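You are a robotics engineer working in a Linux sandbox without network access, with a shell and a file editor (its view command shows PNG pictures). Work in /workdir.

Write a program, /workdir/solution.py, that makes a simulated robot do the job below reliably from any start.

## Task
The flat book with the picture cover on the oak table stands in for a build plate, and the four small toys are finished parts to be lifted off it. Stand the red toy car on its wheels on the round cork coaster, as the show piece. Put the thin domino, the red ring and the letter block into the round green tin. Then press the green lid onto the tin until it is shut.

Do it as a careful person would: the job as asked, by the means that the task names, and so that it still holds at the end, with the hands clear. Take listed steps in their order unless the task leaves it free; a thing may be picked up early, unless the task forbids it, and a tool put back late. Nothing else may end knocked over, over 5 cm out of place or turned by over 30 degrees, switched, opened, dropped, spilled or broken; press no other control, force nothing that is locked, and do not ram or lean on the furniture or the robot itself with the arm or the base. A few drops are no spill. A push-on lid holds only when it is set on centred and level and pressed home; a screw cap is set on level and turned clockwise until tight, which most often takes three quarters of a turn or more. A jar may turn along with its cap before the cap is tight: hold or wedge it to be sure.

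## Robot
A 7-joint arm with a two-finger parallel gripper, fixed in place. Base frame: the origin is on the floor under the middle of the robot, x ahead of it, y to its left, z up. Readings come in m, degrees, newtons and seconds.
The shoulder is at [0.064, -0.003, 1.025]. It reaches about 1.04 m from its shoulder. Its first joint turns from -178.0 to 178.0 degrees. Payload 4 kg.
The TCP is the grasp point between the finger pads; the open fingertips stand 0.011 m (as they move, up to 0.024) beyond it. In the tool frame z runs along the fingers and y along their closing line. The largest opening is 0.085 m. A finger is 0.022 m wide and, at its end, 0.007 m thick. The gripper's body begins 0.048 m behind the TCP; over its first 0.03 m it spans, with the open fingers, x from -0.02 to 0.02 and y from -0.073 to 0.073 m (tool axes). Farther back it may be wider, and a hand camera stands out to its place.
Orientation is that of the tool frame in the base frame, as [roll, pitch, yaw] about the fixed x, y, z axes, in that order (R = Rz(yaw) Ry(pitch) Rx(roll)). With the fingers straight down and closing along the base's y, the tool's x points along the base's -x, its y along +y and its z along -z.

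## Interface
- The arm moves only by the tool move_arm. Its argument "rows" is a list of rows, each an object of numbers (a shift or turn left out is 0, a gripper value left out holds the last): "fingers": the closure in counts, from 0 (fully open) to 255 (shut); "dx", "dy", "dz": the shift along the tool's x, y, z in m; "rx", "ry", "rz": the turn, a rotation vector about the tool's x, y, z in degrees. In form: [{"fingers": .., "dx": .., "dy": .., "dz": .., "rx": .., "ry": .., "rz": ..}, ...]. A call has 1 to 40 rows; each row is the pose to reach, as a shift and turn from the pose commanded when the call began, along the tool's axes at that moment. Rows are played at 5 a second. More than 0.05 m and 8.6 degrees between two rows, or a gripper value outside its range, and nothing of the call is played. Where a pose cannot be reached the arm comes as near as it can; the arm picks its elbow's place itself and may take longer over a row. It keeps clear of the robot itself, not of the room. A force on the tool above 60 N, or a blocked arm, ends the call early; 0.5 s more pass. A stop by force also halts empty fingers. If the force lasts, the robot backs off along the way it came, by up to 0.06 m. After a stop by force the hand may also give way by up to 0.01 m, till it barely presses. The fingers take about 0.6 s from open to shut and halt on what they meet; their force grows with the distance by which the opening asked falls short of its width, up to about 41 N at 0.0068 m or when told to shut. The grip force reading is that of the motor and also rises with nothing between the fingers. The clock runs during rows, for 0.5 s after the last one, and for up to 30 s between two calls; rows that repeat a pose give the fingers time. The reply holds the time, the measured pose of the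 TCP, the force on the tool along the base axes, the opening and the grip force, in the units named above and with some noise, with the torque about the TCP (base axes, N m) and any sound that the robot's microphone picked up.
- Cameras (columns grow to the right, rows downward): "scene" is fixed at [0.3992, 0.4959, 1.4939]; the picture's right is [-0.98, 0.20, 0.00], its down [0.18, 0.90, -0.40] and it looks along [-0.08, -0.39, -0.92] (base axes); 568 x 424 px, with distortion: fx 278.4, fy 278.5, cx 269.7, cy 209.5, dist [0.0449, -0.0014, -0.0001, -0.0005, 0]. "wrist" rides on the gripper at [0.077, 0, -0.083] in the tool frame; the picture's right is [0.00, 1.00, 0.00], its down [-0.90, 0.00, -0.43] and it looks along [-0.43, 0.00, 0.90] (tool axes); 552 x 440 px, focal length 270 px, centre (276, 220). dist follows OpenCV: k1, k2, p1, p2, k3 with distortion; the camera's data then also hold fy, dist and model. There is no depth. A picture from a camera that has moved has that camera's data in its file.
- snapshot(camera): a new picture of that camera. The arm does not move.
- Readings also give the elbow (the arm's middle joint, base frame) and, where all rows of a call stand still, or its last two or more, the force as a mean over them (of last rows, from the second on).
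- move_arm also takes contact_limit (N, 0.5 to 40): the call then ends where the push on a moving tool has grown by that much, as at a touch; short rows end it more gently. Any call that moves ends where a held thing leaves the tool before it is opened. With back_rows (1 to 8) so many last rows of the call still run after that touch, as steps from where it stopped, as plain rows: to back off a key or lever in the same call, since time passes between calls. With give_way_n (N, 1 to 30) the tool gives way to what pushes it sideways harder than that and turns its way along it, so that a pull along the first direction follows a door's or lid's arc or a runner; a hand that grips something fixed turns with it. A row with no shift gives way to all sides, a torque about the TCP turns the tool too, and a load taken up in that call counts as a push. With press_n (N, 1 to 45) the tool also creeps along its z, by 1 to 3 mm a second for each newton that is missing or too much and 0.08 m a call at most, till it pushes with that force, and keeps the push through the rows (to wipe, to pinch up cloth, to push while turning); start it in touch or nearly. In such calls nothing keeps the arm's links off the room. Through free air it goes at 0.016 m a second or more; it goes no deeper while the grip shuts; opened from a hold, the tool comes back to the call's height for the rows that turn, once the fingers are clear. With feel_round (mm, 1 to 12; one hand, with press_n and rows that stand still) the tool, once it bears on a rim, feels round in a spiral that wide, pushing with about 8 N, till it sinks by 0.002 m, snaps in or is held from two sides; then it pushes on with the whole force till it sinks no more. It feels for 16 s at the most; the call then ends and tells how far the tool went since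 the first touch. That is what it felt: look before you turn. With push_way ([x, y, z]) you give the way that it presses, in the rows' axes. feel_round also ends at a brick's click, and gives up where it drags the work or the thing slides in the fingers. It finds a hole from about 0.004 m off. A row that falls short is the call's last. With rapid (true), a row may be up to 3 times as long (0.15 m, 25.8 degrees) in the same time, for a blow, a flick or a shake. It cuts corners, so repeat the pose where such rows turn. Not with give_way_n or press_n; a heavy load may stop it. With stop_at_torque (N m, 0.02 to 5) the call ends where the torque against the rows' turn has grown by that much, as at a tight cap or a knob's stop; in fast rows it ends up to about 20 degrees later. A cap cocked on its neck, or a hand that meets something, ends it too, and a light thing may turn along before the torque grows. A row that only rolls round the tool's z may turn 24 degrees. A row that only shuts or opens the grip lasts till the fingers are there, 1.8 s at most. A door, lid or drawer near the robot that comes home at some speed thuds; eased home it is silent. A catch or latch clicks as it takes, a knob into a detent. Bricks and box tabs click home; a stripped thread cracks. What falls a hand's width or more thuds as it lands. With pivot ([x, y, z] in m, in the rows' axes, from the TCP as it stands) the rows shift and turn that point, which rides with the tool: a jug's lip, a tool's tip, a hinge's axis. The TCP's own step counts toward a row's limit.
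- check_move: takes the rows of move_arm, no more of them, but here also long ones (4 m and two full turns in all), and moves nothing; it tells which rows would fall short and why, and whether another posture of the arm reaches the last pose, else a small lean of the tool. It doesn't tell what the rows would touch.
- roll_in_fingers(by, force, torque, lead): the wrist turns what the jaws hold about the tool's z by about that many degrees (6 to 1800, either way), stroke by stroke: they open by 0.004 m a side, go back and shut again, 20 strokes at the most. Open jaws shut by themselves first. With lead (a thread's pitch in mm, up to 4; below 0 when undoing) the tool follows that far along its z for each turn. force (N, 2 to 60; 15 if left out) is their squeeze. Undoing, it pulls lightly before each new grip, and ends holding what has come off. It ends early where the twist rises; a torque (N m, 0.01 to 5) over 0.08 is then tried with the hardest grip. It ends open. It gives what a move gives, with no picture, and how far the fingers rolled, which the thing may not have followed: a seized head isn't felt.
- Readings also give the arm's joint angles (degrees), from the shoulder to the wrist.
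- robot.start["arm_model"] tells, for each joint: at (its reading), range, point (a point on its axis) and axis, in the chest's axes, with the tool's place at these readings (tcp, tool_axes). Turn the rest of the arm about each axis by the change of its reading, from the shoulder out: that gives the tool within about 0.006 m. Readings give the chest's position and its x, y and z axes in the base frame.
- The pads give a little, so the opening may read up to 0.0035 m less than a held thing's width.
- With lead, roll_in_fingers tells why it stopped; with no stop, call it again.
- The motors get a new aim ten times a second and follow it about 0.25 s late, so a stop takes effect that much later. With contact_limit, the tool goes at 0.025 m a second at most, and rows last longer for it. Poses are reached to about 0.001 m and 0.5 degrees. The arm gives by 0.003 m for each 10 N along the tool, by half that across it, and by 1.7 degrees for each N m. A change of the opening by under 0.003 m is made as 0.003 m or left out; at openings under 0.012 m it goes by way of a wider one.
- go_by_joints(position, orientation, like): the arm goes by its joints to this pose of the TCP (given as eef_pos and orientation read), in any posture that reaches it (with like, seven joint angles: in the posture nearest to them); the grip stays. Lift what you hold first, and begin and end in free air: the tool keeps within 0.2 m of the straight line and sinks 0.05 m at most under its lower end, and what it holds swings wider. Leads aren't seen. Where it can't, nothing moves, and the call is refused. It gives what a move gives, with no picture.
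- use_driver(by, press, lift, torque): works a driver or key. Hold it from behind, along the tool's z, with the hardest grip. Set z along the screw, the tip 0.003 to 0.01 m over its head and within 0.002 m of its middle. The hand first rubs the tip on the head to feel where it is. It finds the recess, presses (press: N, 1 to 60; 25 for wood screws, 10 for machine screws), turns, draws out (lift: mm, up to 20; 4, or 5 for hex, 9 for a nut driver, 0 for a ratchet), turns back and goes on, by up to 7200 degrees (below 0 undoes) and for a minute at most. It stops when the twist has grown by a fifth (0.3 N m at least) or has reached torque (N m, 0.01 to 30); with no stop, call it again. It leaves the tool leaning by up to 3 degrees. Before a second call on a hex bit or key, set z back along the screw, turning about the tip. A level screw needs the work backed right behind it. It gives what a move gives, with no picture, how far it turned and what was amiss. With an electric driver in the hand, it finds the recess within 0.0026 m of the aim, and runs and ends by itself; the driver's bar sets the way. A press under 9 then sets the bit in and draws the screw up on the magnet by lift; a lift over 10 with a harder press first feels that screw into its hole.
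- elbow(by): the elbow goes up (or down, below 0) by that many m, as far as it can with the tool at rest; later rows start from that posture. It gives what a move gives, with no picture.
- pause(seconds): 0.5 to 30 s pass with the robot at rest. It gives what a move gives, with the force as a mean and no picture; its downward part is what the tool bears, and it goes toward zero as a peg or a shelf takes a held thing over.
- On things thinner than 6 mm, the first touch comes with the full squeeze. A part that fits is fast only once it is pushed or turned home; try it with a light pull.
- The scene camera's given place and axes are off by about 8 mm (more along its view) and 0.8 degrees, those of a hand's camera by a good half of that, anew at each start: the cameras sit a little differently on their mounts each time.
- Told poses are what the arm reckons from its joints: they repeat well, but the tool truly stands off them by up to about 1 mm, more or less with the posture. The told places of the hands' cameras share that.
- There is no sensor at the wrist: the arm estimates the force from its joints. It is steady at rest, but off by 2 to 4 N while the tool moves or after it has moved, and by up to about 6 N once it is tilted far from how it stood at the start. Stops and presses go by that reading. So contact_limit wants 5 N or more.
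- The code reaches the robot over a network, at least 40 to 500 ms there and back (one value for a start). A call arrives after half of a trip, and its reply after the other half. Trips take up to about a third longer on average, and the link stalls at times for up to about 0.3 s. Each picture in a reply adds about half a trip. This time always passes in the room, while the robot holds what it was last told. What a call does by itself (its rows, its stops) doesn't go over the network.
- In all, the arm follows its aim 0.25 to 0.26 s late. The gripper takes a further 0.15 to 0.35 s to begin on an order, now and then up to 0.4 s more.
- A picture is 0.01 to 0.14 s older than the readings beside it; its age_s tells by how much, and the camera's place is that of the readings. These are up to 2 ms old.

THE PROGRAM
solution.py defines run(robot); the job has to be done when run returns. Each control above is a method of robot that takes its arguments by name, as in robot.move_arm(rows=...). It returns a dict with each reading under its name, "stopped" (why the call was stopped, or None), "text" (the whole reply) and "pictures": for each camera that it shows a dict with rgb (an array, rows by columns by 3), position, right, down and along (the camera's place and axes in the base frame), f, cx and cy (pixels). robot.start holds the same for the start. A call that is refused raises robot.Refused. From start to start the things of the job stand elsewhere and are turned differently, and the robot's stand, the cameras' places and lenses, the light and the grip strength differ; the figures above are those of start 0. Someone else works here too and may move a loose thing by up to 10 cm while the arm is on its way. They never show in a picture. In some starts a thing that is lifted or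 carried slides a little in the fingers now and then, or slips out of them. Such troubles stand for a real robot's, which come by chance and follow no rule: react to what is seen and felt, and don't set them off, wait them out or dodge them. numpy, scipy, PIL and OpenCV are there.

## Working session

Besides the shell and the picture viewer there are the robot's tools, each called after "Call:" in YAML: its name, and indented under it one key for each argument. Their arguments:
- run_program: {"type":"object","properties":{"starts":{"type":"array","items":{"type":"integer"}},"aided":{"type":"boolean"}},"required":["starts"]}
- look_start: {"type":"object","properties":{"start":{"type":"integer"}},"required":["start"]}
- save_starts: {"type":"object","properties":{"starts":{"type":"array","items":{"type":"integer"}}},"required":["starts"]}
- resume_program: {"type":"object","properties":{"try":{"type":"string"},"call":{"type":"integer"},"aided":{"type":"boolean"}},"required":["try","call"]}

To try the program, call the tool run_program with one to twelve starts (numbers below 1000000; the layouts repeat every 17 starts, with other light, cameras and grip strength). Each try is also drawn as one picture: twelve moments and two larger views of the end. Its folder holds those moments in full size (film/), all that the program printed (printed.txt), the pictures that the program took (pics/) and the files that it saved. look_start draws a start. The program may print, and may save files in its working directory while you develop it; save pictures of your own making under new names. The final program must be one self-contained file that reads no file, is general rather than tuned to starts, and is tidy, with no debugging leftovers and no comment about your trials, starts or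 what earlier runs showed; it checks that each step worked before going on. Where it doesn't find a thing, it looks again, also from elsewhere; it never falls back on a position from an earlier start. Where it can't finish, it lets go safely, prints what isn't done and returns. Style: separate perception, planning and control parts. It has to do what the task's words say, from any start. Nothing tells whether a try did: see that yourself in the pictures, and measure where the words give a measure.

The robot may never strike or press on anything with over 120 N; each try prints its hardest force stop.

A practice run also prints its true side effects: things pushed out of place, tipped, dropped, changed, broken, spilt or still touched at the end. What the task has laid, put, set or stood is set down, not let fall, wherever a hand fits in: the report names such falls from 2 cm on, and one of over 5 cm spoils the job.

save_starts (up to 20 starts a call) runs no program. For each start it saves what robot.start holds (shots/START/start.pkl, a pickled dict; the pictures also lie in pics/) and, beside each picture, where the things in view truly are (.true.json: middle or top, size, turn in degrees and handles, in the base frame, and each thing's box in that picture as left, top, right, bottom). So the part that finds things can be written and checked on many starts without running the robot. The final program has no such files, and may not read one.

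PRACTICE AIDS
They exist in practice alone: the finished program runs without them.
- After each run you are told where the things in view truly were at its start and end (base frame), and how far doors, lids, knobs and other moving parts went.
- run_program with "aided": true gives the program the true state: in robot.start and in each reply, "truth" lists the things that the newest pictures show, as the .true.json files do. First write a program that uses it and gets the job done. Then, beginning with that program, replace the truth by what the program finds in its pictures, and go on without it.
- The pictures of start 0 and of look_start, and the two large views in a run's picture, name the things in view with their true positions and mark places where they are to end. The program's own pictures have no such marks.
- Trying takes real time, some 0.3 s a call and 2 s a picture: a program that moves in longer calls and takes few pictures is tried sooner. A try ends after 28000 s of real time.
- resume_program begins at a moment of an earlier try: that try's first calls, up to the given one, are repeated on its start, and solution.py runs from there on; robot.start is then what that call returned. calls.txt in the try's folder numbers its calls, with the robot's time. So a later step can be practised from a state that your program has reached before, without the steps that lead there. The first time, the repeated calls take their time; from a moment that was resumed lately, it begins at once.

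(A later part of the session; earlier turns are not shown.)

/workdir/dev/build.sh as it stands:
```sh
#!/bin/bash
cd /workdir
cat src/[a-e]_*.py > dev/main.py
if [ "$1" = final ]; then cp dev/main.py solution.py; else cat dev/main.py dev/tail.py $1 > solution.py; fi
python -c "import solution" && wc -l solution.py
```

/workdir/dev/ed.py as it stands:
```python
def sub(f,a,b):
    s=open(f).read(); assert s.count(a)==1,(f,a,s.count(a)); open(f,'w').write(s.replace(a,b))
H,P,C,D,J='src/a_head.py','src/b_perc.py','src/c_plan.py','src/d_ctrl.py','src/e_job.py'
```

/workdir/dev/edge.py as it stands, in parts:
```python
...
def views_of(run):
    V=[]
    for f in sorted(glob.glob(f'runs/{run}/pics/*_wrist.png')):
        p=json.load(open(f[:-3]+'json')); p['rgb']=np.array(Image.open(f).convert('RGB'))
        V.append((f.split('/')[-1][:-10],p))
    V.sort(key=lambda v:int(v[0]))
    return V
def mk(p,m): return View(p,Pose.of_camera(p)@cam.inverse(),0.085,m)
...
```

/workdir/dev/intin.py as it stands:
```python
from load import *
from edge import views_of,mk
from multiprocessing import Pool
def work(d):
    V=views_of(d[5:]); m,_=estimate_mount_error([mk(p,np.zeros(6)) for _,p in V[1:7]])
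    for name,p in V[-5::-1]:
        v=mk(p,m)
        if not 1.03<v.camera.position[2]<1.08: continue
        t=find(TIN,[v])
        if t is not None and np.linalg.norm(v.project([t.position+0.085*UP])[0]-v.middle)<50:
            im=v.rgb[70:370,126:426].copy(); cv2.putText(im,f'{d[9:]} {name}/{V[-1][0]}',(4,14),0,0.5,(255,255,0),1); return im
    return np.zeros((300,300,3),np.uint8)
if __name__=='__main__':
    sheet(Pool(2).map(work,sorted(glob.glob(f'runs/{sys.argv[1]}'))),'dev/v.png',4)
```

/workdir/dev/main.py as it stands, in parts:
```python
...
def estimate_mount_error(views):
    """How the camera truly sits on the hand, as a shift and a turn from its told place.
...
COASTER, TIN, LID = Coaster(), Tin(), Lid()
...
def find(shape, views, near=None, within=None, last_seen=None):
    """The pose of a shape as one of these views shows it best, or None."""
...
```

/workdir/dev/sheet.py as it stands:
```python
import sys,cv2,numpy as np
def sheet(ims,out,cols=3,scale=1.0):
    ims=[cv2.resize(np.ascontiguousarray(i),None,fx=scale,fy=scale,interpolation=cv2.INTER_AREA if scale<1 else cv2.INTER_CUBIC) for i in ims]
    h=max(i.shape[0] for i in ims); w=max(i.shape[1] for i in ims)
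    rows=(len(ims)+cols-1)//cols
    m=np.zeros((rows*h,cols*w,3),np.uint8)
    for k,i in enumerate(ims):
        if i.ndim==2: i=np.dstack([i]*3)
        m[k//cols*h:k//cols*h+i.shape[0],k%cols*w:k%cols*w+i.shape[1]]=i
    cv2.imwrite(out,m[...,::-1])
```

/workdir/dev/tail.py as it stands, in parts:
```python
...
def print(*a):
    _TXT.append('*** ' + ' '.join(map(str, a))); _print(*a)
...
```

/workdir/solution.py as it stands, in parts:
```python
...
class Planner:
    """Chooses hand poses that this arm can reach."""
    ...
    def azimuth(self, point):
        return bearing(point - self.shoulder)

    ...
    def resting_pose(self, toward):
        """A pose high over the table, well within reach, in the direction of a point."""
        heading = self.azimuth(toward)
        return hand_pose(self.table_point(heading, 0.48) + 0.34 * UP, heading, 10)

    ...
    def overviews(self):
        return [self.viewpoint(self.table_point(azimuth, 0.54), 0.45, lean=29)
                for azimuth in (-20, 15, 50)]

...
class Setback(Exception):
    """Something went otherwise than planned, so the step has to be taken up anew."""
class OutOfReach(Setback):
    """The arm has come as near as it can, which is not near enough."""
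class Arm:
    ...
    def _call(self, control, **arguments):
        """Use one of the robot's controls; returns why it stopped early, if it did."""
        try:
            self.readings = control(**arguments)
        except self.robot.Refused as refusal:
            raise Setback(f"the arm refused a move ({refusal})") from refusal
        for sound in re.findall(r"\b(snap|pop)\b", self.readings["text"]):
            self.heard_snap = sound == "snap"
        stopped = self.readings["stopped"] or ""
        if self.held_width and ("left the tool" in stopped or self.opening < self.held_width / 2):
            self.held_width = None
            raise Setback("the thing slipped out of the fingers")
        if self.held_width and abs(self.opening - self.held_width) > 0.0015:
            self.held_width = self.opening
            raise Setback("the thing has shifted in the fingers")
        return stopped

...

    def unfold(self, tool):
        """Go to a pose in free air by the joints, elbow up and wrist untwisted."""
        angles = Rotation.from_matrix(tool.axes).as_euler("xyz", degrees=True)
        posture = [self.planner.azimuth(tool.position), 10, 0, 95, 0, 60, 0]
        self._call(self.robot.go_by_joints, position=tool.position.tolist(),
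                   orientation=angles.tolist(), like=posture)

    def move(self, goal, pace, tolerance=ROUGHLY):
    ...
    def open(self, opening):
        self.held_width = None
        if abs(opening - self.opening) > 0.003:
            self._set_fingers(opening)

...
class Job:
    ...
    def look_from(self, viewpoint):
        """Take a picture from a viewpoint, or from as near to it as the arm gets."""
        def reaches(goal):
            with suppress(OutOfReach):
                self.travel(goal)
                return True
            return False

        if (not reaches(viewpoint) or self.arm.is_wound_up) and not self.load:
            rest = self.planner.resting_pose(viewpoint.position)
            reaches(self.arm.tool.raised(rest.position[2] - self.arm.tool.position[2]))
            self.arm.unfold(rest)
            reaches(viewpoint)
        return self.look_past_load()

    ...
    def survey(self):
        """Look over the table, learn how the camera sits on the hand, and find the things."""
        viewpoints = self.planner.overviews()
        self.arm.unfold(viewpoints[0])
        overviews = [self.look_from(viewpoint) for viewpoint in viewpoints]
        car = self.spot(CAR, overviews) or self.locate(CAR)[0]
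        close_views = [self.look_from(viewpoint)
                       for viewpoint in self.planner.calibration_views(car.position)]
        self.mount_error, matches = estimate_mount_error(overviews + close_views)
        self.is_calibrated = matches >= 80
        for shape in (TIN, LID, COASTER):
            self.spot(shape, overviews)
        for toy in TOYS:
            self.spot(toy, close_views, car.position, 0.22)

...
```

Call:
run_program:
  starts: [153,154,155,156,157,158,159,160,161,162,163,164]

```text
start 153: the program ran to its end; ended at 301 s after 148 calls; force stops 0; side effects: none; picture: runs/037_start153/film.png
truly, at the start (base frame, m): toy car middle [0.43, 0.225, 0.811], turned 90.0 degrees; coaster middle [0.432, 0.455, 0.763], turned 23.0 degrees; red ring middle [0.525, 0.31, 0.786], turned 90.0 degrees; games tin middle [0.417, -0.192, 0.802], turned 161.0 degrees; letter block middle [0.525, 0.19, 0.792], turned 90.0 degrees; domino middle [0.43, 0.335, 0.779], turned 90.0 degrees; front axle of the toy car middle [0.43, 0.261, 0.791], turned to -0.0 degrees (shut 0.0, open 360.0); rear axle of the toy car middle [0.43, 0.189, 0.791], turned to -0.0 degrees (shut 0.0, open 360.0); book middle [0.48, 0.26, 0.767], turned 90.0 degrees
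truly, at the end (base frame, m): toy car middle [0.432, 0.452, 0.802], turned 96.0 degrees; coaster middle [0.432, 0.455, 0.763], turned 23.0 degrees; games tin middle [0.418, -0.192, 0.802], turned 161.0 degrees; book middle [0.48, 0.26, 0.767], turned 90.0 degrees; lid middle [0.418, -0.192, 0.848], turned 56.0 degrees; rear axle of the toy car middle [0.436, 0.417, 0.782], turned to -10.1 degrees (shut 0.0, open 360.0); teaspoon middle [0.69, -0.14, 0.767], turned 170.0 degrees
truly, parts that move: front axle of the toy car turns from 0 (shut) to 360 (open) degrees: -0 at the start, -8.5 to 3 on the way, -8.5 at the end; rear axle of the toy car turns from 0 (shut) to 360 (open) degrees: -0 at the start, -10.1 to 0.5 on the way, -10.1 at the end; remote power key slides from 0 (shut) to 2 (open) mm: -0 at the start, -0 to -0 on the way, -0 at the end; right table drawer slides from 0 (shut) to 330 (open) mm: 0 at the start, 0 to 0 on the way, 0 at the end; left table drawer slides from 0 (shut) to 330 (open) mm: 0 at the start, 0 to 0 on the way, 0 at the end; kettle switch turns from 0 (shut) to 14 (open) degrees: 0 at the start, 0 to 0 on the way, 0 at the end
Done: the car stands on the coaster, and the toys are in the shut tin.

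start 154: the program ran to its end; ended at 362 s after 164 calls; force stops 0; side effects: none; picture: runs/037_start154/film.png
truly, at the start (base frame, m): toy car middle [0.38, 0.225, 0.811], turned 90.0 degrees; coaster middle [0.463, 0.464, 0.763], turned 130.0 degrees; red ring middle [0.475, 0.31, 0.786], turned 90.0 degrees; games tin middle [0.405, -0.222, 0.802], turned -120.0 degrees; letter block middle [0.475, 0.19, 0.792], turned 90.0 degrees; domino middle [0.38, 0.335, 0.779], turned 90.0 degrees; rear axle of the toy car middle [0.38, 0.189, 0.791], turned to -0.0 degrees (shut 0.0, open 360.0); front axle of the toy car middle [0.38, 0.261, 0.791], turned to -0.0 degrees (shut 0.0, open 360.0); book middle [0.43, 0.26, 0.767], turned 90.0 degrees
truly, at the end (base frame, m): toy car middle [0.464, 0.464, 0.802], turned 94.0 degrees; coaster middle [0.463, 0.464, 0.763], turned 130.0 degrees; games tin middle [0.406, -0.223, 0.802], turned -120.0 degrees; book middle [0.43, 0.261, 0.767], turned 90.0 degrees; teaspoon middle [0.64, -0.14, 0.767], turned 170.0 degrees; rear axle of the toy car middle [0.467, 0.428, 0.782], turned to -8.8 degrees (shut 0.0, open 360.0)
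truly, parts that move: rear axle of the toy car turns from 0 (shut) to 360 (open) degrees: -0 at the start, -8.8 to 0.3 on the way, -8.8 at the end; front axle of the toy car turns from 0 (shut) to 360 (open) degrees: -0 at the start, -0 to 0.7 on the way, 0.7 at the end; kettle lid turns from 0 (shut) to 82 (open) degrees: -0 at the start, -0 to -0 on the way, -0 at the end; remote power key slides from 0 (shut) to 2 (open) mm: -0 at the start, -0 to -0 on the way, -0 at the end; remote louder key slides from 0 (shut) to 2 (open) mm: -0 at the start, -0 to -0 on the way, -0 at the end; remote channel key slides from 0 (shut) to 2 (open) mm: -0 at the start, -0 to -0 on the way, -0 at the end; right table drawer slides from 0 (shut) to 330 (open) mm: 0 at the start, 0 to 0 on the way, 0 at the end; left table drawer slides from 0 (shut) to 330 (open) mm: 0 at the start, 0 to 0 on the way, 0 at the end
Setback: the thing slipped out of the fingers.
Done: the car stands on the coaster, and the toys are in the shut tin.

start 155: the program ran to its end; ended at 342 s after 157 calls; force stops 0; side effects: none; picture: runs/037_start155/film.png
truly, at the start (base frame, m): toy car middle [0.48, 0.225, 0.811], turned 90.0 degrees; coaster middle [0.526, 0.604, 0.763], turned -99.0 degrees; red ring middle [0.575, 0.31, 0.786], turned 90.0 degrees; games tin middle [0.47, -0.155, 0.802], turned -29.0 degrees; letter block middle [0.575, 0.19, 0.792], turned 90.0 degrees; domino middle [0.48, 0.335, 0.779], turned 90.0 degrees; rear axle of the toy car middle [0.48, 0.189, 0.791], turned to -0.0 degrees (shut 0.0, open 360.0); front axle of the toy car middle [0.48, 0.261, 0.791], turned to -0.0 degrees (shut 0.0, open 360.0)
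truly, at the end (base frame, m): toy car middle [0.524, 0.603, 0.802], turned 75.0 degrees; coaster middle [0.526, 0.604, 0.763], turned -99.0 degrees; games tin middle [0.47, -0.156, 0.802], turned -29.0 degrees; book middle [0.53, 0.26, 0.767], turned 90.0 degrees; lid middle [0.47, -0.156, 0.848], turned 64.0 degrees
truly, parts that move: rear axle of the toy car turns from 0 (shut) to 360 (open) degrees: -0 at the start, -0 to 2.4 on the way, 1.6 at the end; front axle of the toy car turns from 0 (shut) to 360 (open) degrees: -0 at the start, -1.9 to -0 on the way, -1.9 at the end; remote power key slides from 0 (shut) to 2 (open) mm: -0 at the start, -0 to -0 on the way, -0 at the end; right table drawer slides from 0 (shut) to 330 (open) mm: 0 at the start, 0 to 0 on the way, 0 at the end; left table drawer slides from 0 (shut) to 330 (open) mm: 0 at the start, 0 to 0 on the way, 0 at the end; remote louder key slides from 0 (shut) to 2 (open) mm: -0 at the start, -0 to -0 on the way, -0 at the end; remote channel key slides from 0 (shut) to 2 (open) mm: -0 at the start, -0 to -0 on the way, -0 at the end; remote quieter key slides from 0 (shut) to 2 (open) mm: -0 at the start, -0 to -0 on the way, -0 at the end
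Setback: the arm refused a move (it found no way there; nothing moved).
Done: the car stands on the coaster, and the toys are in the shut tin.

start 156: the program ran to its end; ended at 328 s after 165 calls; force stops 0; side effects: none; picture: runs/037_start156/film.png
truly, at the start (base frame, m): toy car middle [0.43, 0.275, 0.811], turned 90.0 degrees; coaster middle [0.418, 0.52, 0.763], turned 57.0 degrees; red ring middle [0.525, 0.36, 0.786], turned 90.0 degrees; games tin middle [0.423, -0.11, 0.802], turned -8.0 degrees; letter block middle [0.525, 0.24, 0.792], turned 90.0 degrees; domino middle [0.43, 0.385, 0.779], turned 90.0 degrees; teaspoon middle [0.69, -0.09, 0.767], turned 170.0 degrees; mug middle [0.7, -0.21, 0.807], turned -120.0 degrees
truly, at the end (base frame, m): toy car middle [0.419, 0.521, 0.802], turned 100.0 degrees; coaster middle [0.418, 0.52, 0.763], turned 57.0 degrees; games tin middle [0.423, -0.11, 0.802], turned -8.0 degrees; lid middle [0.423, -0.11, 0.848], turned 64.0 degrees; book middle [0.48, 0.31, 0.767], turned 90.0 degrees; teaspoon middle [0.69, -0.09, 0.767], turned 170.0 degrees
truly, parts that move: kettle lid turns from 0 (shut) to 82 (open) degrees: -0 at the start, -0 to -0 on the way, -0 at the end; rear axle of the toy car turns from 0 (shut) to 360 (open) degrees: -0 at the start, -2.4 to -0 on the way, -2.4 at the end; front axle of the toy car turns from 0 (shut) to 360 (open) degrees: -0 at the start, -0 to 2.1 on the way, 1.7 at the end; remote power key slides from 0 (shut) to 2 (open) mm: -0 at the start, -0 to -0 on the way, -0 at the end; right table drawer slides from 0 (shut) to 330 (open) mm: 0 at the start, 0 to 0 on the way, 0 at the end; left table drawer slides from 0 (shut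) to 330 (open) mm: 0 at the start, 0 to 0 on the way, 0 at the end
Setback: the thing slipped out of the fingers.
Done: the car stands on the coaster, and the toys are in the shut tin.

start 157: the program ran to its end; ended at 267 s after 142 calls; force stops 0; side effects: none; picture: runs/037_start157/film.png
truly, at the start (base frame, m): toy car middle [0.43, 0.175, 0.811], turned 90.0 degrees; coaster middle [0.369, 0.448, 0.763], turned -171.0 degrees; red ring middle [0.525, 0.26, 0.786], turned 90.0 degrees; games tin middle [0.407, -0.068, 0.802], turned 105.0 degrees; letter block middle [0.525, 0.14, 0.792], turned 90.0 degrees; domino middle [0.43, 0.285, 0.779], turned 90.0 degrees; rear axle of the toy car middle [0.43, 0.139, 0.791], turned to -0.0 degrees (shut 0.0, open 360.0); front axle of the toy car middle [0.43, 0.211, 0.791], turned to -0.0 degrees (shut 0.0, open 360.0); teaspoon middle [0.69, -0.19, 0.767], turned 170.0 degrees; lid middle [0.72, 0.01, 0.777], turned 90.0 degrees; book middle [0.48, 0.21, 0.767], turned 90.0 degrees
truly, at the end (base frame, m): toy car middle [0.37, 0.45, 0.802], turned 100.0 degrees; coaster middle [0.369, 0.448, 0.763], turned -171.0 degrees; games tin middle [0.408, -0.068, 0.802], turned 105.0 degrees; book middle [0.48, 0.21, 0.767], turned 90.0 degrees; lid middle [0.408, -0.068, 0.848], turned 78.0 degrees
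truly, parts that move: rear axle of the toy car turns from 0 (shut) to 360 (open) degrees: -0 at the start, -0 to 10.3 on the way, 10.3 at the end; front axle of the toy car turns from 0 (shut) to 360 (open) degrees: -0 at the start, -0.1 to 8.8 on the way, 8.8 at the end; remote power key slides from 0 (shut) to 2 (open) mm: -0 at the start, -0 to -0 on the way, -0 at the end; remote louder key slides from 0 (shut) to 2 (open) mm: -0 at the start, -0 to -0 on the way, -0 at the end; remote quieter key slides from 0 (shut) to 2 (open) mm: -0 at the start, -0 to -0 on the way, -0 at the end; remote channel key slides from 0 (shut) to 2 (open) mm: -0 at the start, -0 to -0 on the way, -0 at the end; right table drawer slides from 0 (shut) to 330 (open) mm: 0 at the start, 0 to 0 on the way, 0 at the end; left table drawer slides from 0 (shut) to 330 (open) mm: 0 at the start, 0 to 0 on the way, 0 at the end
Done: the car stands on the coaster, and the toys are in the shut tin.

start 158: the program ran to its end; ended at 383 s after 195 calls; force stops 0; side effects: none; picture: runs/037_start158/film.png
truly, at the start (base frame, m): toy car middle [0.48, 0.225, 0.811], turned 90.0 degrees; coaster middle [0.72, 0.473, 0.763], turned -113.0 degrees; red ring middle [0.575, 0.31, 0.786], turned 90.0 degrees; games tin middle [0.497, -0.116, 0.802], turned -125.0 degrees; letter block middle [0.575, 0.19, 0.792], turned 90.0 degrees; domino middle [0.48, 0.335, 0.779], turned 90.0 degrees; front axle of the toy car middle [0.48, 0.261, 0.791], turned to -0.0 degrees (shut 0.0, open 360.0); rear axle of the toy car middle [0.48, 0.189, 0.791], turned to -0.0 degrees (shut 0.0, open 360.0); book middle [0.53, 0.26, 0.767], turned 90.0 degrees
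truly, at the end (base frame, m): toy car middle [0.721, 0.473, 0.802], turned 51.0 degrees; coaster middle [0.72, 0.473, 0.763], turned -114.0 degrees; games tin middle [0.497, -0.116, 0.802], turned -125.0 degrees; book middle [0.53, 0.26, 0.767], turned 90.0 degrees; lid middle [0.497, -0.116, 0.848], turned 72.0 degrees
truly, parts that move: front axle of the toy car turns from 0 (shut) to 360 (open) degrees: -0 at the start, -0 to 8.9 on the way, 8.9 at the end; rear axle of the toy car turns from 0 (shut) to 360 (open) degrees: -0 at the start, -0 to 1.2 on the way, 1.2 at the end; remote power key slides from 0 (shut) to 2 (open) mm: -0 at the start, -0 to -0 on the way, -0 at the end; right table drawer slides from 0 (shut) to 330 (open) mm: 0 at the start, 0 to 0 on the way, 0 at the end; left table drawer slides from 0 (shut) to 330 (open) mm: 0 at the start, 0 to 0 on the way, 0 at the end; remote louder key slides from 0 (shut) to 2 (open) mm: -0 at the start, -0 to -0 on the way, -0 at the end; remote quieter key slides from 0 (shut) to 2 (open) mm: -0 at the start, -0 to -0 on the way, -0 at the end; remote channel key slides from 0 (shut) to 2 (open) mm: -0 at the start, -0 to -0 on the way, -0 at the end
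Setback: the thing slipped out of the fingers.
Setback: the thing slipped out of the fingers.
Done: the car stands on the coaster, and the toys are in the shut tin.

start 159: the program ran to its end; ended at 292 s after 148 calls; force stops 0; side effects: none; picture: runs/037_start159/film.png
truly, at the start (base frame, m): toy car middle [0.38, 0.275, 0.811], turned 90.0 degrees; coaster middle [0.332, 0.639, 0.763], turned -112.0 degrees; red ring middle [0.475, 0.36, 0.786], turned 90.0 degrees; games tin middle [0.362, -0.132, 0.802], turned -102.0 degrees; letter block middle [0.475, 0.24, 0.792], turned 90.0 degrees; domino middle [0.38, 0.385, 0.779], turned 90.0 degrees; front axle of the toy car middle [0.38, 0.311, 0.791], turned to -0.0 degrees (shut 0.0, open 360.0); rear axle of the toy car middle [0.38, 0.239, 0.791], turned to -0.0 degrees (shut 0.0, open 360.0); book middle [0.43, 0.31, 0.767], turned 90.0 degrees
truly, at the end (base frame, m): toy car middle [0.332, 0.638, 0.802], turned 106.0 degrees; coaster middle [0.332, 0.639, 0.763], turned -112.0 degrees; games tin middle [0.363, -0.132, 0.802], turned -102.0 degrees; book middle [0.43, 0.31, 0.767], turned 90.0 degrees; teaspoon middle [0.64, -0.09, 0.767], turned 170.0 degrees; lid middle [0.363, -0.132, 0.848], turned 57.0 degrees; tumbler middle [0.87, 0.07, 0.806], turned -90.0 degrees
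truly, parts that move: front axle of the toy car turns from 0 (shut) to 360 (open) degrees: -0 at the start, -0.1 to 0.3 on the way, 0.1 at the end; rear axle of the toy car turns from 0 (shut) to 360 (open) degrees: -0 at the start, -0.1 to 0.4 on the way, 0.2 at the end; kettle lid turns from 0 (shut) to 82 (open) degrees: -0 at the start, -0 to -0 on the way, -0 at the end; kettle switch turns from 0 (shut) to 14 (open) degrees: 0 at the start, 0 to 0 on the way, 0 at the end; remote power key slides from 0 (shut) to 2 (open) mm: -0 at the start, -0 to -0 on the way, -0 at the end
Done: the car stands on the coaster, and the toys are in the shut tin.

start 160: the program ran to its end; ended at 343 s after 199 calls; force stops 0; side effects: none; picture: runs/037_start160/film.png
truly, at the start (base frame, m): toy car middle [0.38, 0.225, 0.811], turned 90.0 degrees; coaster middle [0.328, 0.5, 0.763], turned -119.0 degrees; red ring middle [0.475, 0.31, 0.786], turned 90.0 degrees; games tin middle [0.438, -0.19, 0.802], turned -170.0 degrees; letter block middle [0.475, 0.19, 0.792], turned 90.0 degrees; domino middle [0.38, 0.335, 0.779], turned 90.0 degrees; front axle of the toy car middle [0.38, 0.261, 0.791], turned to -0.0 degrees (shut 0.0, open 360.0); book middle [0.43, 0.26, 0.767], turned 90.0 degrees; rear axle of the toy car middle [0.38, 0.189, 0.791], turned to -0.0 degrees (shut 0.0, open 360.0); remote power key middle [0.6, 0.572, 0.784], slid to -0.0 (shut 0.0, open 0.002); remote louder key middle [0.634, 0.57, 0.784], slid to -0.0 (shut 0.0, open 0.002); remote quieter key middle [0.658, 0.57, 0.784], slid to -0.0 (shut 0.0, open 0.002); remote channel key middle [0.634, 0.59, 0.784], slid to -0.0 (shut 0.0, open 0.002); lid middle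 [0.67, 0.06, 0.777], turned 90.0 degrees; remote mute key middle [0.658, 0.59, 0.784], slid to -0.0 (shut 0.0, open 0.002)
truly, at the end (base frame, m): toy car middle [0.329, 0.499, 0.802], turned 107.0 degrees; coaster middle [0.328, 0.5, 0.763], turned -119.0 degrees; games tin middle [0.439, -0.191, 0.802], turned -171.0 degrees; book middle [0.43, 0.26, 0.767], turned 90.0 degrees; lid middle [0.439, -0.191, 0.848], turned 58.0 degrees; teaspoon middle [0.64, -0.14, 0.767], turned 170.0 degrees
truly, parts that move: front axle of the toy car turns from 0 (shut) to 360 (open) degrees: -0 at the start, -0.8 to 2.2 on the way, 2.2 at the end; rear axle of the toy car turns from 0 (shut) to 360 (open) degrees: -0 at the start, -8.9 to -0 on the way, -8.9 at the end; remote power key slides from 0 (shut) to 2 (open) mm: -0 at the start, -0 to -0 on the way, -0 at the end; remote louder key slides from 0 (shut) to 2 (open) mm: -0 at the start, -0 to -0 on the way, -0 at the end; remote quieter key slides from 0 (shut) to 2 (open) mm: -0 at the start, -0 to -0 on the way, -0 at the end; remote channel key slides from 0 (shut) to 2 (open) mm: -0 at the start, -0 to -0 on the way, -0 at the end; remote mute key slides from 0 (shut) to 2 (open) mm: -0 at the start, -0 to -0 on the way, -0 at the end; kettle lid turns from 0 (shut) to 82 (open) degrees: -0 at the start, -0 to -0 on the way, -0 at the end
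Setback: the thing slipped out of the fingers.
Setback: the thing slipped out of the fingers.
Setback: the thing slipped out of the fingers.
Done: the car stands on the coaster, and the toys are in the shut tin.

start 161: the program ran to its end; ended at 319 s after 147 calls; force stops 0; side effects: none; picture: runs/037_start161/film.png
truly, at the start (base frame, m): toy car middle [0.43, 0.225, 0.811], turned 90.0 degrees; coaster middle [0.535, 0.717, 0.763], turned -177.0 degrees; red ring middle [0.525, 0.31, 0.786], turned 90.0 degrees; games tin middle [0.447, -0.143, 0.802], turned -18.0 degrees; letter block middle [0.525, 0.19, 0.792], turned 90.0 degrees; domino middle [0.43, 0.335, 0.779], turned 90.0 degrees; rear axle of the toy car middle [0.43, 0.189, 0.791], turned to -0.0 degrees (shut 0.0, open 360.0); front axle of the toy car middle [0.43, 0.261, 0.791], turned to -0.0 degrees (shut 0.0, open 360.0); book middle [0.48, 0.26, 0.767], turned 90.0 degrees; lid middle [0.72, 0.06, 0.777], turned 90.0 degrees; teaspoon middle [0.69, -0.14, 0.767], turned 170.0 degrees; right table drawer middle [0.51, -0.1, 0.65], slid to 0.0 (shut 0.0, open 0.33)
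truly, at the end (base frame, m): toy car middle [0.534, 0.716, 0.802], turned 63.0 degrees; coaster middle [0.535, 0.717, 0.763], turned -177.0 degrees; games tin middle [0.448, -0.144, 0.802], turned -18.0 degrees; book middle [0.48, 0.26, 0.767], turned 90.0 degrees; lid middle [0.448, -0.144, 0.848], turned 64.0 degrees; teaspoon middle [0.69, -0.14, 0.767], turned 170.0 degrees
truly, parts that move: rear axle of the toy car turns from 0 (shut) to 360 (open) degrees: -0 at the start, -2 to 2.8 on the way, -2 at the end; front axle of the toy car turns from 0 (shut) to 360 (open) degrees: -0 at the start, -0 to 4.4 on the way, 0.2 at the end; right table drawer slides from 0 (shut) to 330 (open) mm: 0 at the start, 0 to 0 on the way, 0 at the end; remote power key slides from 0 (shut) to 2 (open) mm: -0 at the start, -0 to -0 on the way, -0 at the end; remote louder key slides from 0 (shut) to 2 (open) mm: -0 at the start, -0 to -0 on the way, -0 at the end; left table drawer slides from 0 (shut) to 330 (open) mm: 0 at the start, 0 to 0 on the way, 0 at the end; remote channel key slides from 0 (shut) to 2 (open) mm: -0 at the start, -0 to -0 on the way, -0 at the end; remote mute key slides from 0 (shut) to 2 (open) mm: -0 at the start, -0 to -0 on the way, -0 at the end
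Done: the car stands on the coaster, and the toys are in the shut tin.

start 162: the program ran to its end; ended at 256 s after 139 calls; force stops 0; side effects: none; picture: runs/037_start162/film.png
truly, at the start (base frame, m): toy car middle [0.43, 0.225, 0.811], turned 90.0 degrees; coaster middle [0.549, 0.539, 0.763], turned -168.0 degrees; red ring middle [0.525, 0.31, 0.786], turned 90.0 degrees; games tin middle [0.424, -0.117, 0.802], turned -120.0 degrees; letter block middle [0.525, 0.19, 0.792], turned 90.0 degrees; domino middle [0.43, 0.335, 0.779], turned 90.0 degrees; teaspoon middle [0.69, -0.14, 0.767], turned 170.0 degrees; mug middle [0.7, -0.26, 0.807], turned -120.0 degrees; rear axle of the toy car middle [0.43, 0.189, 0.791], turned to -0.0 degrees (shut 0.0, open 360.0)
truly, at the end (base frame, m): toy car middle [0.55, 0.542, 0.802], turned 79.0 degrees; coaster middle [0.549, 0.539, 0.763], turned -168.0 degrees; games tin middle [0.424, -0.117, 0.802], turned -120.0 degrees; book middle [0.48, 0.26, 0.767], turned 90.0 degrees; lid middle [0.424, -0.117, 0.848], turned 67.0 degrees; teaspoon middle [0.69, -0.14, 0.767], turned 170.0 degrees
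truly, parts that move: rear axle of the toy car turns from 0 (shut) to 360 (open) degrees: -0 at the start, -0 to 9 on the way, 9 at the end; front axle of the toy car turns from 0 (shut) to 360 (open) degrees: -0 at the start, -0 to 10.6 on the way, 10.6 at the end; remote power key slides from 0 (shut) to 2 (open) mm: -0 at the start, -0 to -0 on the way, -0 at the end; right table drawer slides from 0 (shut) to 330 (open) mm: 0 at the start, 0 to 0 on the way, 0 at the end; left table drawer slides from 0 (shut) to 330 (open) mm: 0 at the start, 0 to 0 on the way, 0 at the end; remote louder key slides from 0 (shut) to 2 (open) mm: -0 at the start, -0 to -0 on the way, -0 at the end; remote channel key slides from 0 (shut) to 2 (open) mm: -0 at the start, -0 to -0 on the way, -0 at the end; remote quieter key slides from 0 (shut) to 2 (open) mm: -0 at the start, -0 to -0 on the way, -0 at the end
Done: the car stands on the coaster, and the toys are in the shut tin.

start 163: the program ran to its end; ended at 268 s after 141 calls; force stops 0; side effects: none; picture: runs/037_start163/film.png
truly, at the start (base frame, m): toy car middle [0.38, 0.225, 0.811], turned 90.0 degrees; coaster middle [0.461, 0.71, 0.763], turned 156.0 degrees; red ring middle [0.475, 0.31, 0.786], turned 90.0 degrees; games tin middle [0.434, 0.025, 0.802], turned 1.0 degrees; letter block middle [0.475, 0.19, 0.792], turned 90.0 degrees; domino middle [0.38, 0.335, 0.779], turned 90.0 degrees; rear axle of the toy car middle [0.38, 0.189, 0.791], turned to -0.0 degrees (shut 0.0, open 360.0)
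truly, at the end (base frame, m): toy car middle [0.46, 0.71, 0.802], turned 73.0 degrees; coaster middle [0.461, 0.71, 0.763], turned 156.0 degrees; games tin middle [0.435, 0.025, 0.802], turned 1.0 degrees; lid middle [0.435, 0.025, 0.848], turned 88.0 degrees; book middle [0.43, 0.26, 0.767], turned 90.0 degrees; teaspoon middle [0.64, -0.14, 0.767], turned 170.0 degrees
truly, parts that move: rear axle of the toy car turns from 0 (shut) to 360 (open) degrees: -0 at the start, -0 to 1.7 on the way, 1.3 at the end; kettle lid turns from 0 (shut) to 82 (open) degrees: -0 at the start, -0 to -0 on the way, -0 at the end; front axle of the toy car turns from 0 (shut) to 360 (open) degrees: -0 at the start, -0 to 1.4 on the way, 1 at the end; remote power key slides from 0 (shut) to 2 (open) mm: -0 at the start, -0 to -0 on the way, -0 at the end; remote louder key slides from 0 (shut) to 2 (open) mm: -0 at the start, -0 to -0 on the way, -0 at the end; remote channel key slides from 0 (shut) to 2 (open) mm: -0 at the start, -0 to -0 on the way, -0 at the end; right table drawer slides from 0 (shut) to 330 (open) mm: 0 at the start, 0 to 0 on the way, 0 at the end; left table drawer slides from 0 (shut) to 330 (open) mm: 0 at the start, 0 to 0 on the way, 0 at the end
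Done: the car stands on the coaster, and the toys are in the shut tin.

start 164: the program ran to its end; ended at 284 s after 148 calls; force stops 0; side effects: none; picture: runs/037_start164/film.png
truly, at the start (base frame, m): toy car middle [0.48, 0.225, 0.811], turned 90.0 degrees; coaster middle [0.507, 0.603, 0.763], turned -169.0 degrees; red ring middle [0.575, 0.31, 0.786], turned 90.0 degrees; games tin middle [0.493, -0.058, 0.802], turned -155.0 degrees; letter block middle [0.575, 0.19, 0.792], turned 90.0 degrees; domino middle [0.48, 0.335, 0.779], turned 90.0 degrees; rear axle of the toy car middle [0.48, 0.189, 0.791], turned to -0.0 degrees (shut 0.0, open 360.0); front axle of the toy car middle [0.48, 0.261, 0.791], turned to -0.0 degrees (shut 0.0, open 360.0); book middle [0.53, 0.26, 0.767], turned 90.0 degrees
truly, at the end (base frame, m): toy car middle [0.506, 0.601, 0.802], turned 85.0 degrees; coaster middle [0.507, 0.603, 0.763], turned -169.0 degrees; games tin middle [0.494, -0.058, 0.802], turned -155.0 degrees; lid middle [0.494, -0.058, 0.848], turned 78.0 degrees; book middle [0.53, 0.26, 0.767], turned 90.0 degrees
truly, parts that move: rear axle of the toy car turns from 0 (shut) to 360 (open) degrees: -0 at the start, -6.3 to 0.3 on the way, -6.3 at the end; front axle of the toy car turns from 0 (shut) to 360 (open) degrees: -0 at the start, -9.2 to 0.4 on the way, -9.2 at the end; remote power key slides from 0 (shut) to 2 (open) mm: -0 at the start, -0 to -0 on the way, -0 at the end; remote louder key slides from 0 (shut) to 2 (open) mm: -0 at the start, -0 to -0 on the way, -0 at the end; right table drawer slides from 0 (shut) to 330 (open) mm: 0 at the start, 0 to 0 on the way, 0 at the end; left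 table drawer slides from 0 (shut) to 330 (open) mm: 0 at the start, 0 to 0 on the way, 0 at the end; remote channel key slides from 0 (shut) to 2 (open) mm: -0 at the start, -0 to -0 on the way, -0 at the end; remote quieter key slides from 0 (shut) to 2 (open) mm: -0 at the start, -0 to -0 on the way, -0 at the end
Done: the car stands on the coaster, and the toys are in the shut tin.
```

View /workdir/runs/037_start154/film.png

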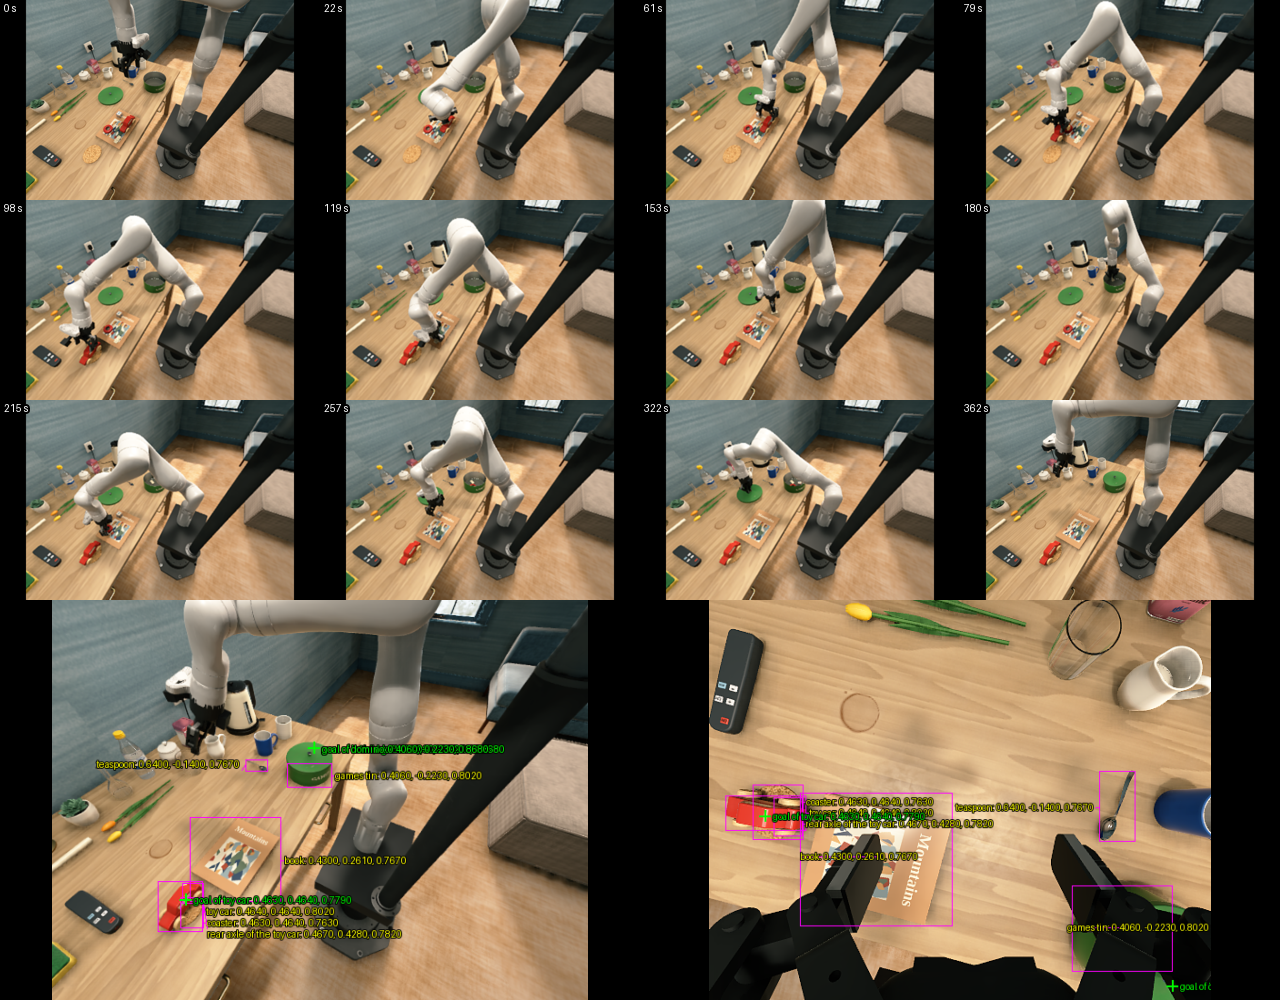

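```bash
cd /workdir && grep -n "go_by" runs/037_start155/calls.txt; head -24 runs/037_start155/calls.txt; OMP_NUM_THREADS=1 python dev/intin.py '037_*'
```

```text
1:1 8.1 s go_by_joints
14:14 38.8 s go_by_joints
26:26 67.8 s go_by_joints
1 8.1 s go_by_joints
2 8.5 s snapshot
3 11.4 s move_arm
4 11.8 s snapshot
5 14.6 s move_arm
6 15.1 s snapshot
7 21.1 s move_arm
8 21.5 s snapshot
9 25.4 s move_arm
10 25.7 s snapshot
11 30.1 s move_arm
12 32.2 s move_arm
13 33.8 s move_arm
14 38.8 s go_by_joints
15 39.3 s snapshot
16 42.1 s move_arm
17 42.5 s snapshot
18 45.4 s move_arm
19 45.7 s snapshot
20 51.5 s move_arm
21 51.9 s snapshot
22 55.8 s move_arm
23 56.1 s snapshot
24 60.5 s move_arm
```

View /workdir/dev/v.png

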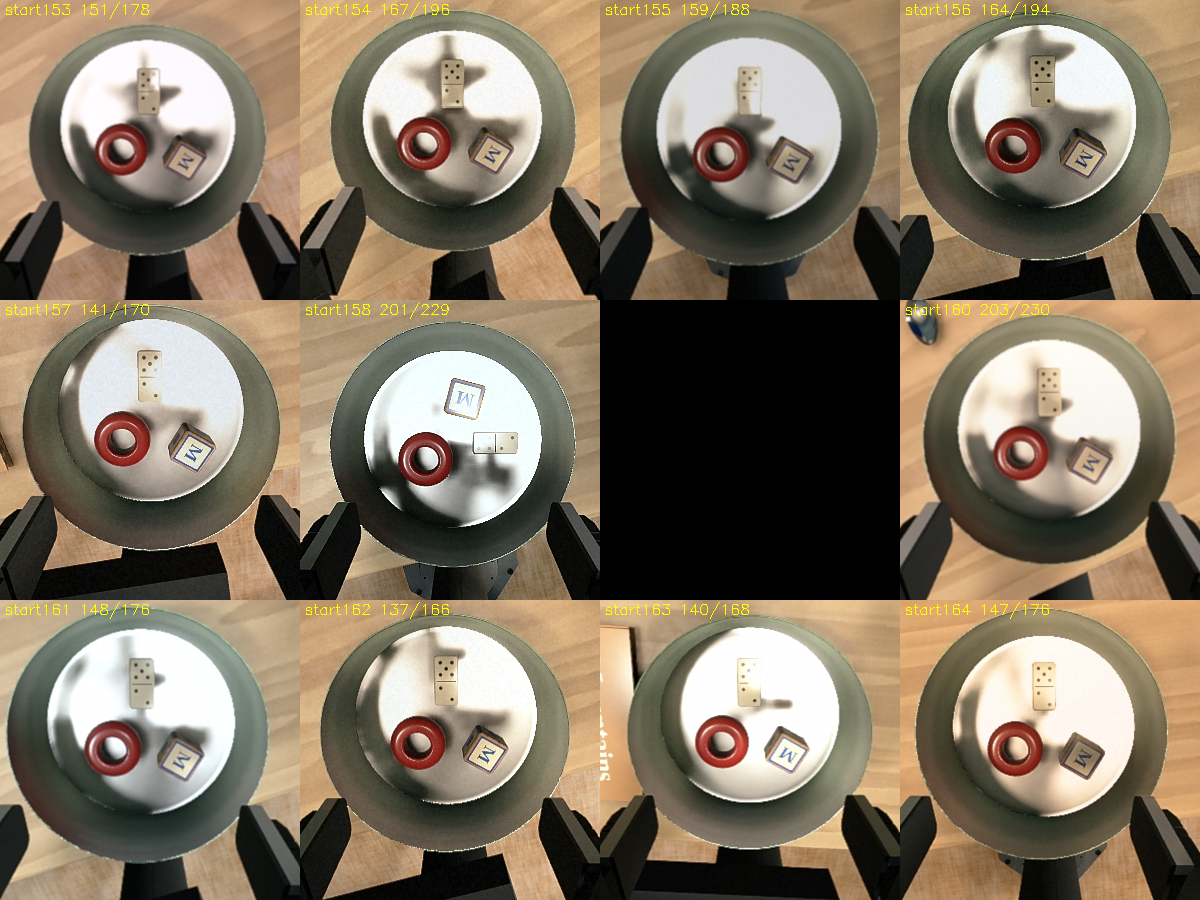

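View /workdir/runs/037_start155/film.png

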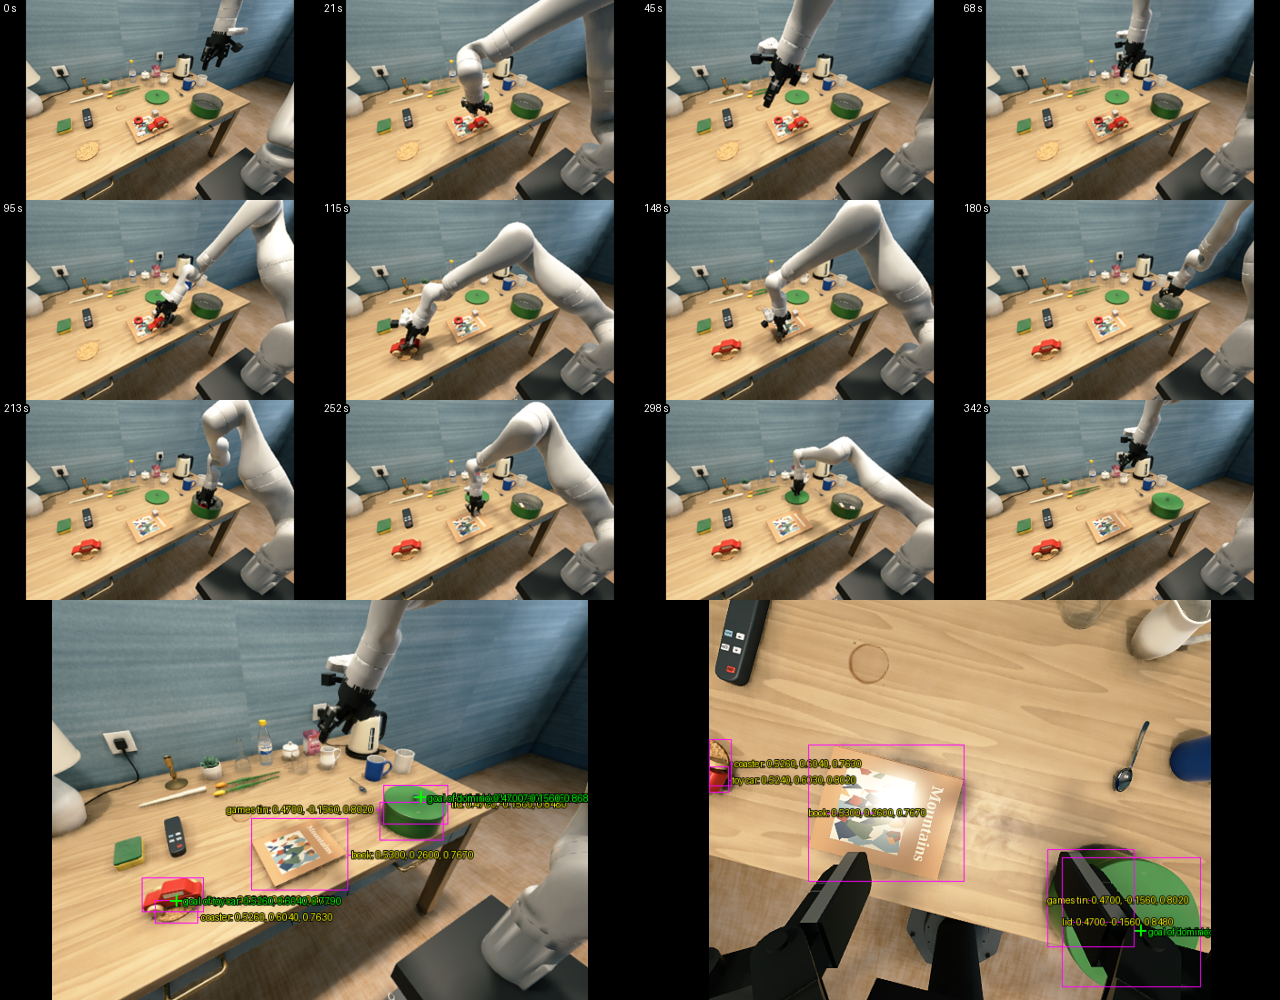

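```bash
cd /workdir && grep -l "refused" runs/*/printed.txt; for r in 035 036 037; do for d in runs/${r}_*; do echo -n "$(grep -c go_by $d/calls.txt) "; done; echo; done; cat > dev/t31.py <<'E'
from load import *
from edge import views_of,mk
ims=[]
for run,a,b in (('037_start159',-14,-2),('037_start154',-4,None)):
    V=views_of(run); m,_=estimate_mount_error([mk(p,np.zeros(6)) for _,p in V[1:7]])
    for name,p in V[a:b]:
        v=mk(p,m); im=cv2.resize(v.rgb,None,fx=0.55,fy=0.55,interpolation=cv2.INTER_AREA); cv2.putText(im,f'{run[-3:]} {name}',(4,14),0,0.5,(255,255,0),1); ims.append(im)
        if '154' in run:
            l=find(LID,[v])
            if l: print(name,l.position,l.tilt)
sheet(ims,'dev/v.png',4)
E
python dev/t31.py
```

```text
runs/037_start155/printed.txt
2 3 2 2 2 2 2 4 3 3 2 3 
2 3 2 3 2 2 2 2 2 3 2 3 
3 2 3 3 3 3 3 3 3 2 2 2 
177 [0.6696 0.0601 0.7604] 0.6480706279381655
194 [ 0.4054 -0.2227  0.8299] 0.4369796029835384
```

View /workdir/dev/v.png

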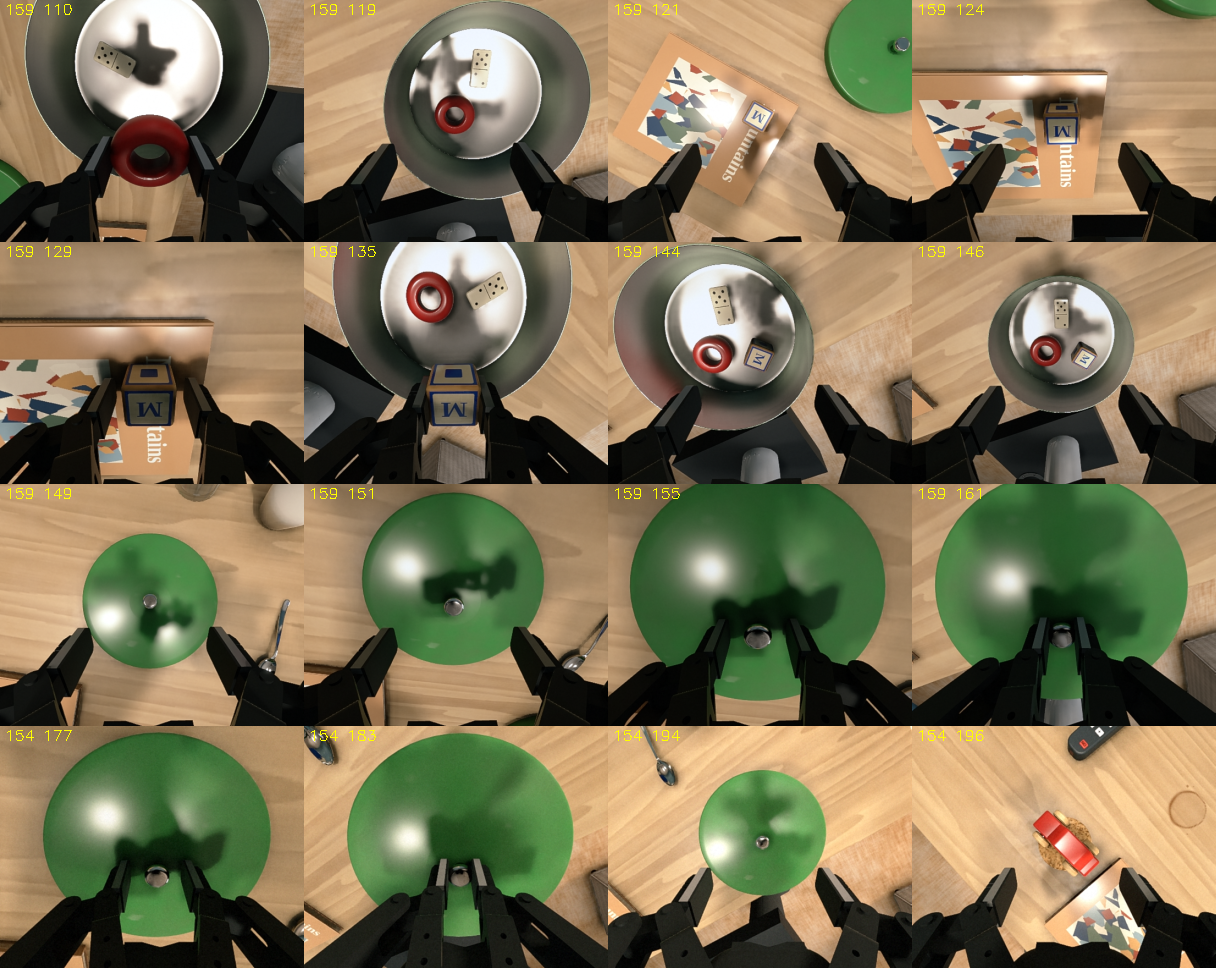

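```bash
cd /workdir && python - <<'E'
import sys; sys.path.insert(0,'dev')
from ed import *
sub(D,'''            raise Setback(f"the arm refused a move ({refusal})") from refusal''',
      '''            raise OutOfReach(f"the arm refused a move ({refusal})") from refusal''')
sub(D,'''    def unfold(self, tool):
        """Go to a pose in free air by the joints, elbow up and wrist untwisted."""
        angles = Rotation.from_matrix(tool.axes).as_euler("xyz", degrees=True)
        posture = [self.planner.azimuth(tool.position), 10, 0, 95, 0, 60, 0]
        self._call(self.robot.go_by_joints, position=tool.position.tolist(),
                   orientation=angles.tolist(), like=posture)
''','''    def unfold(self, tools):
        """Go by the joints, elbow up and wrist untwisted, to the first of these poses it can."""
        for tool in tools:
            angles = Rotation.from_matrix(tool.axes).as_euler("xyz", degrees=True)
            posture = [self.planner.azimuth(tool.position), 10, 0, 95, 0, 60, 0]
            with suppress(OutOfReach):
                self._call(self.robot.go_by_joints, position=tool.position.tolist(),
                           orientation=angles.tolist(), like=posture)
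                return
''')
sub(J,'self.arm.unfold(rest)','self.arm.unfold([rest, *self.planner.overviews()])')
sub(J,'self.arm.unfold(viewpoints[0])','self.arm.unfold(viewpoints)')
E
grep -n "unfold" src/*.py; dev/build.sh final; awk 'length>100' solution.py | wc -l; python - <<'E'
import sys; sys.path.insert(0,'/workdir/dev')
import os; os.chdir('/workdir')
from load import *
st=pickle.load(open(sorted(glob.glob('shots/*/start.pkl'))[0],'rb'))
p=Planner(st)
for o in p.overviews(): print(o.position)
print(p.resting_pose(np.array([0.5,0.2,0.8])).position)
E
```

```text
src/d_ctrl.py:75:    def unfold(self, tools):
src/e_job.py:63:            self.arm.unfold([rest, *self.planner.overviews()])
src/e_job.py:231:        self.arm.unfold(viewpoints)
1552 solution.py
0
[ 0.5442 -0.177   1.1036]
[0.5583 0.1328 1.1036]
[0.3922 0.3946 1.1036]
[0.4971 0.1987 1.1   ]
```

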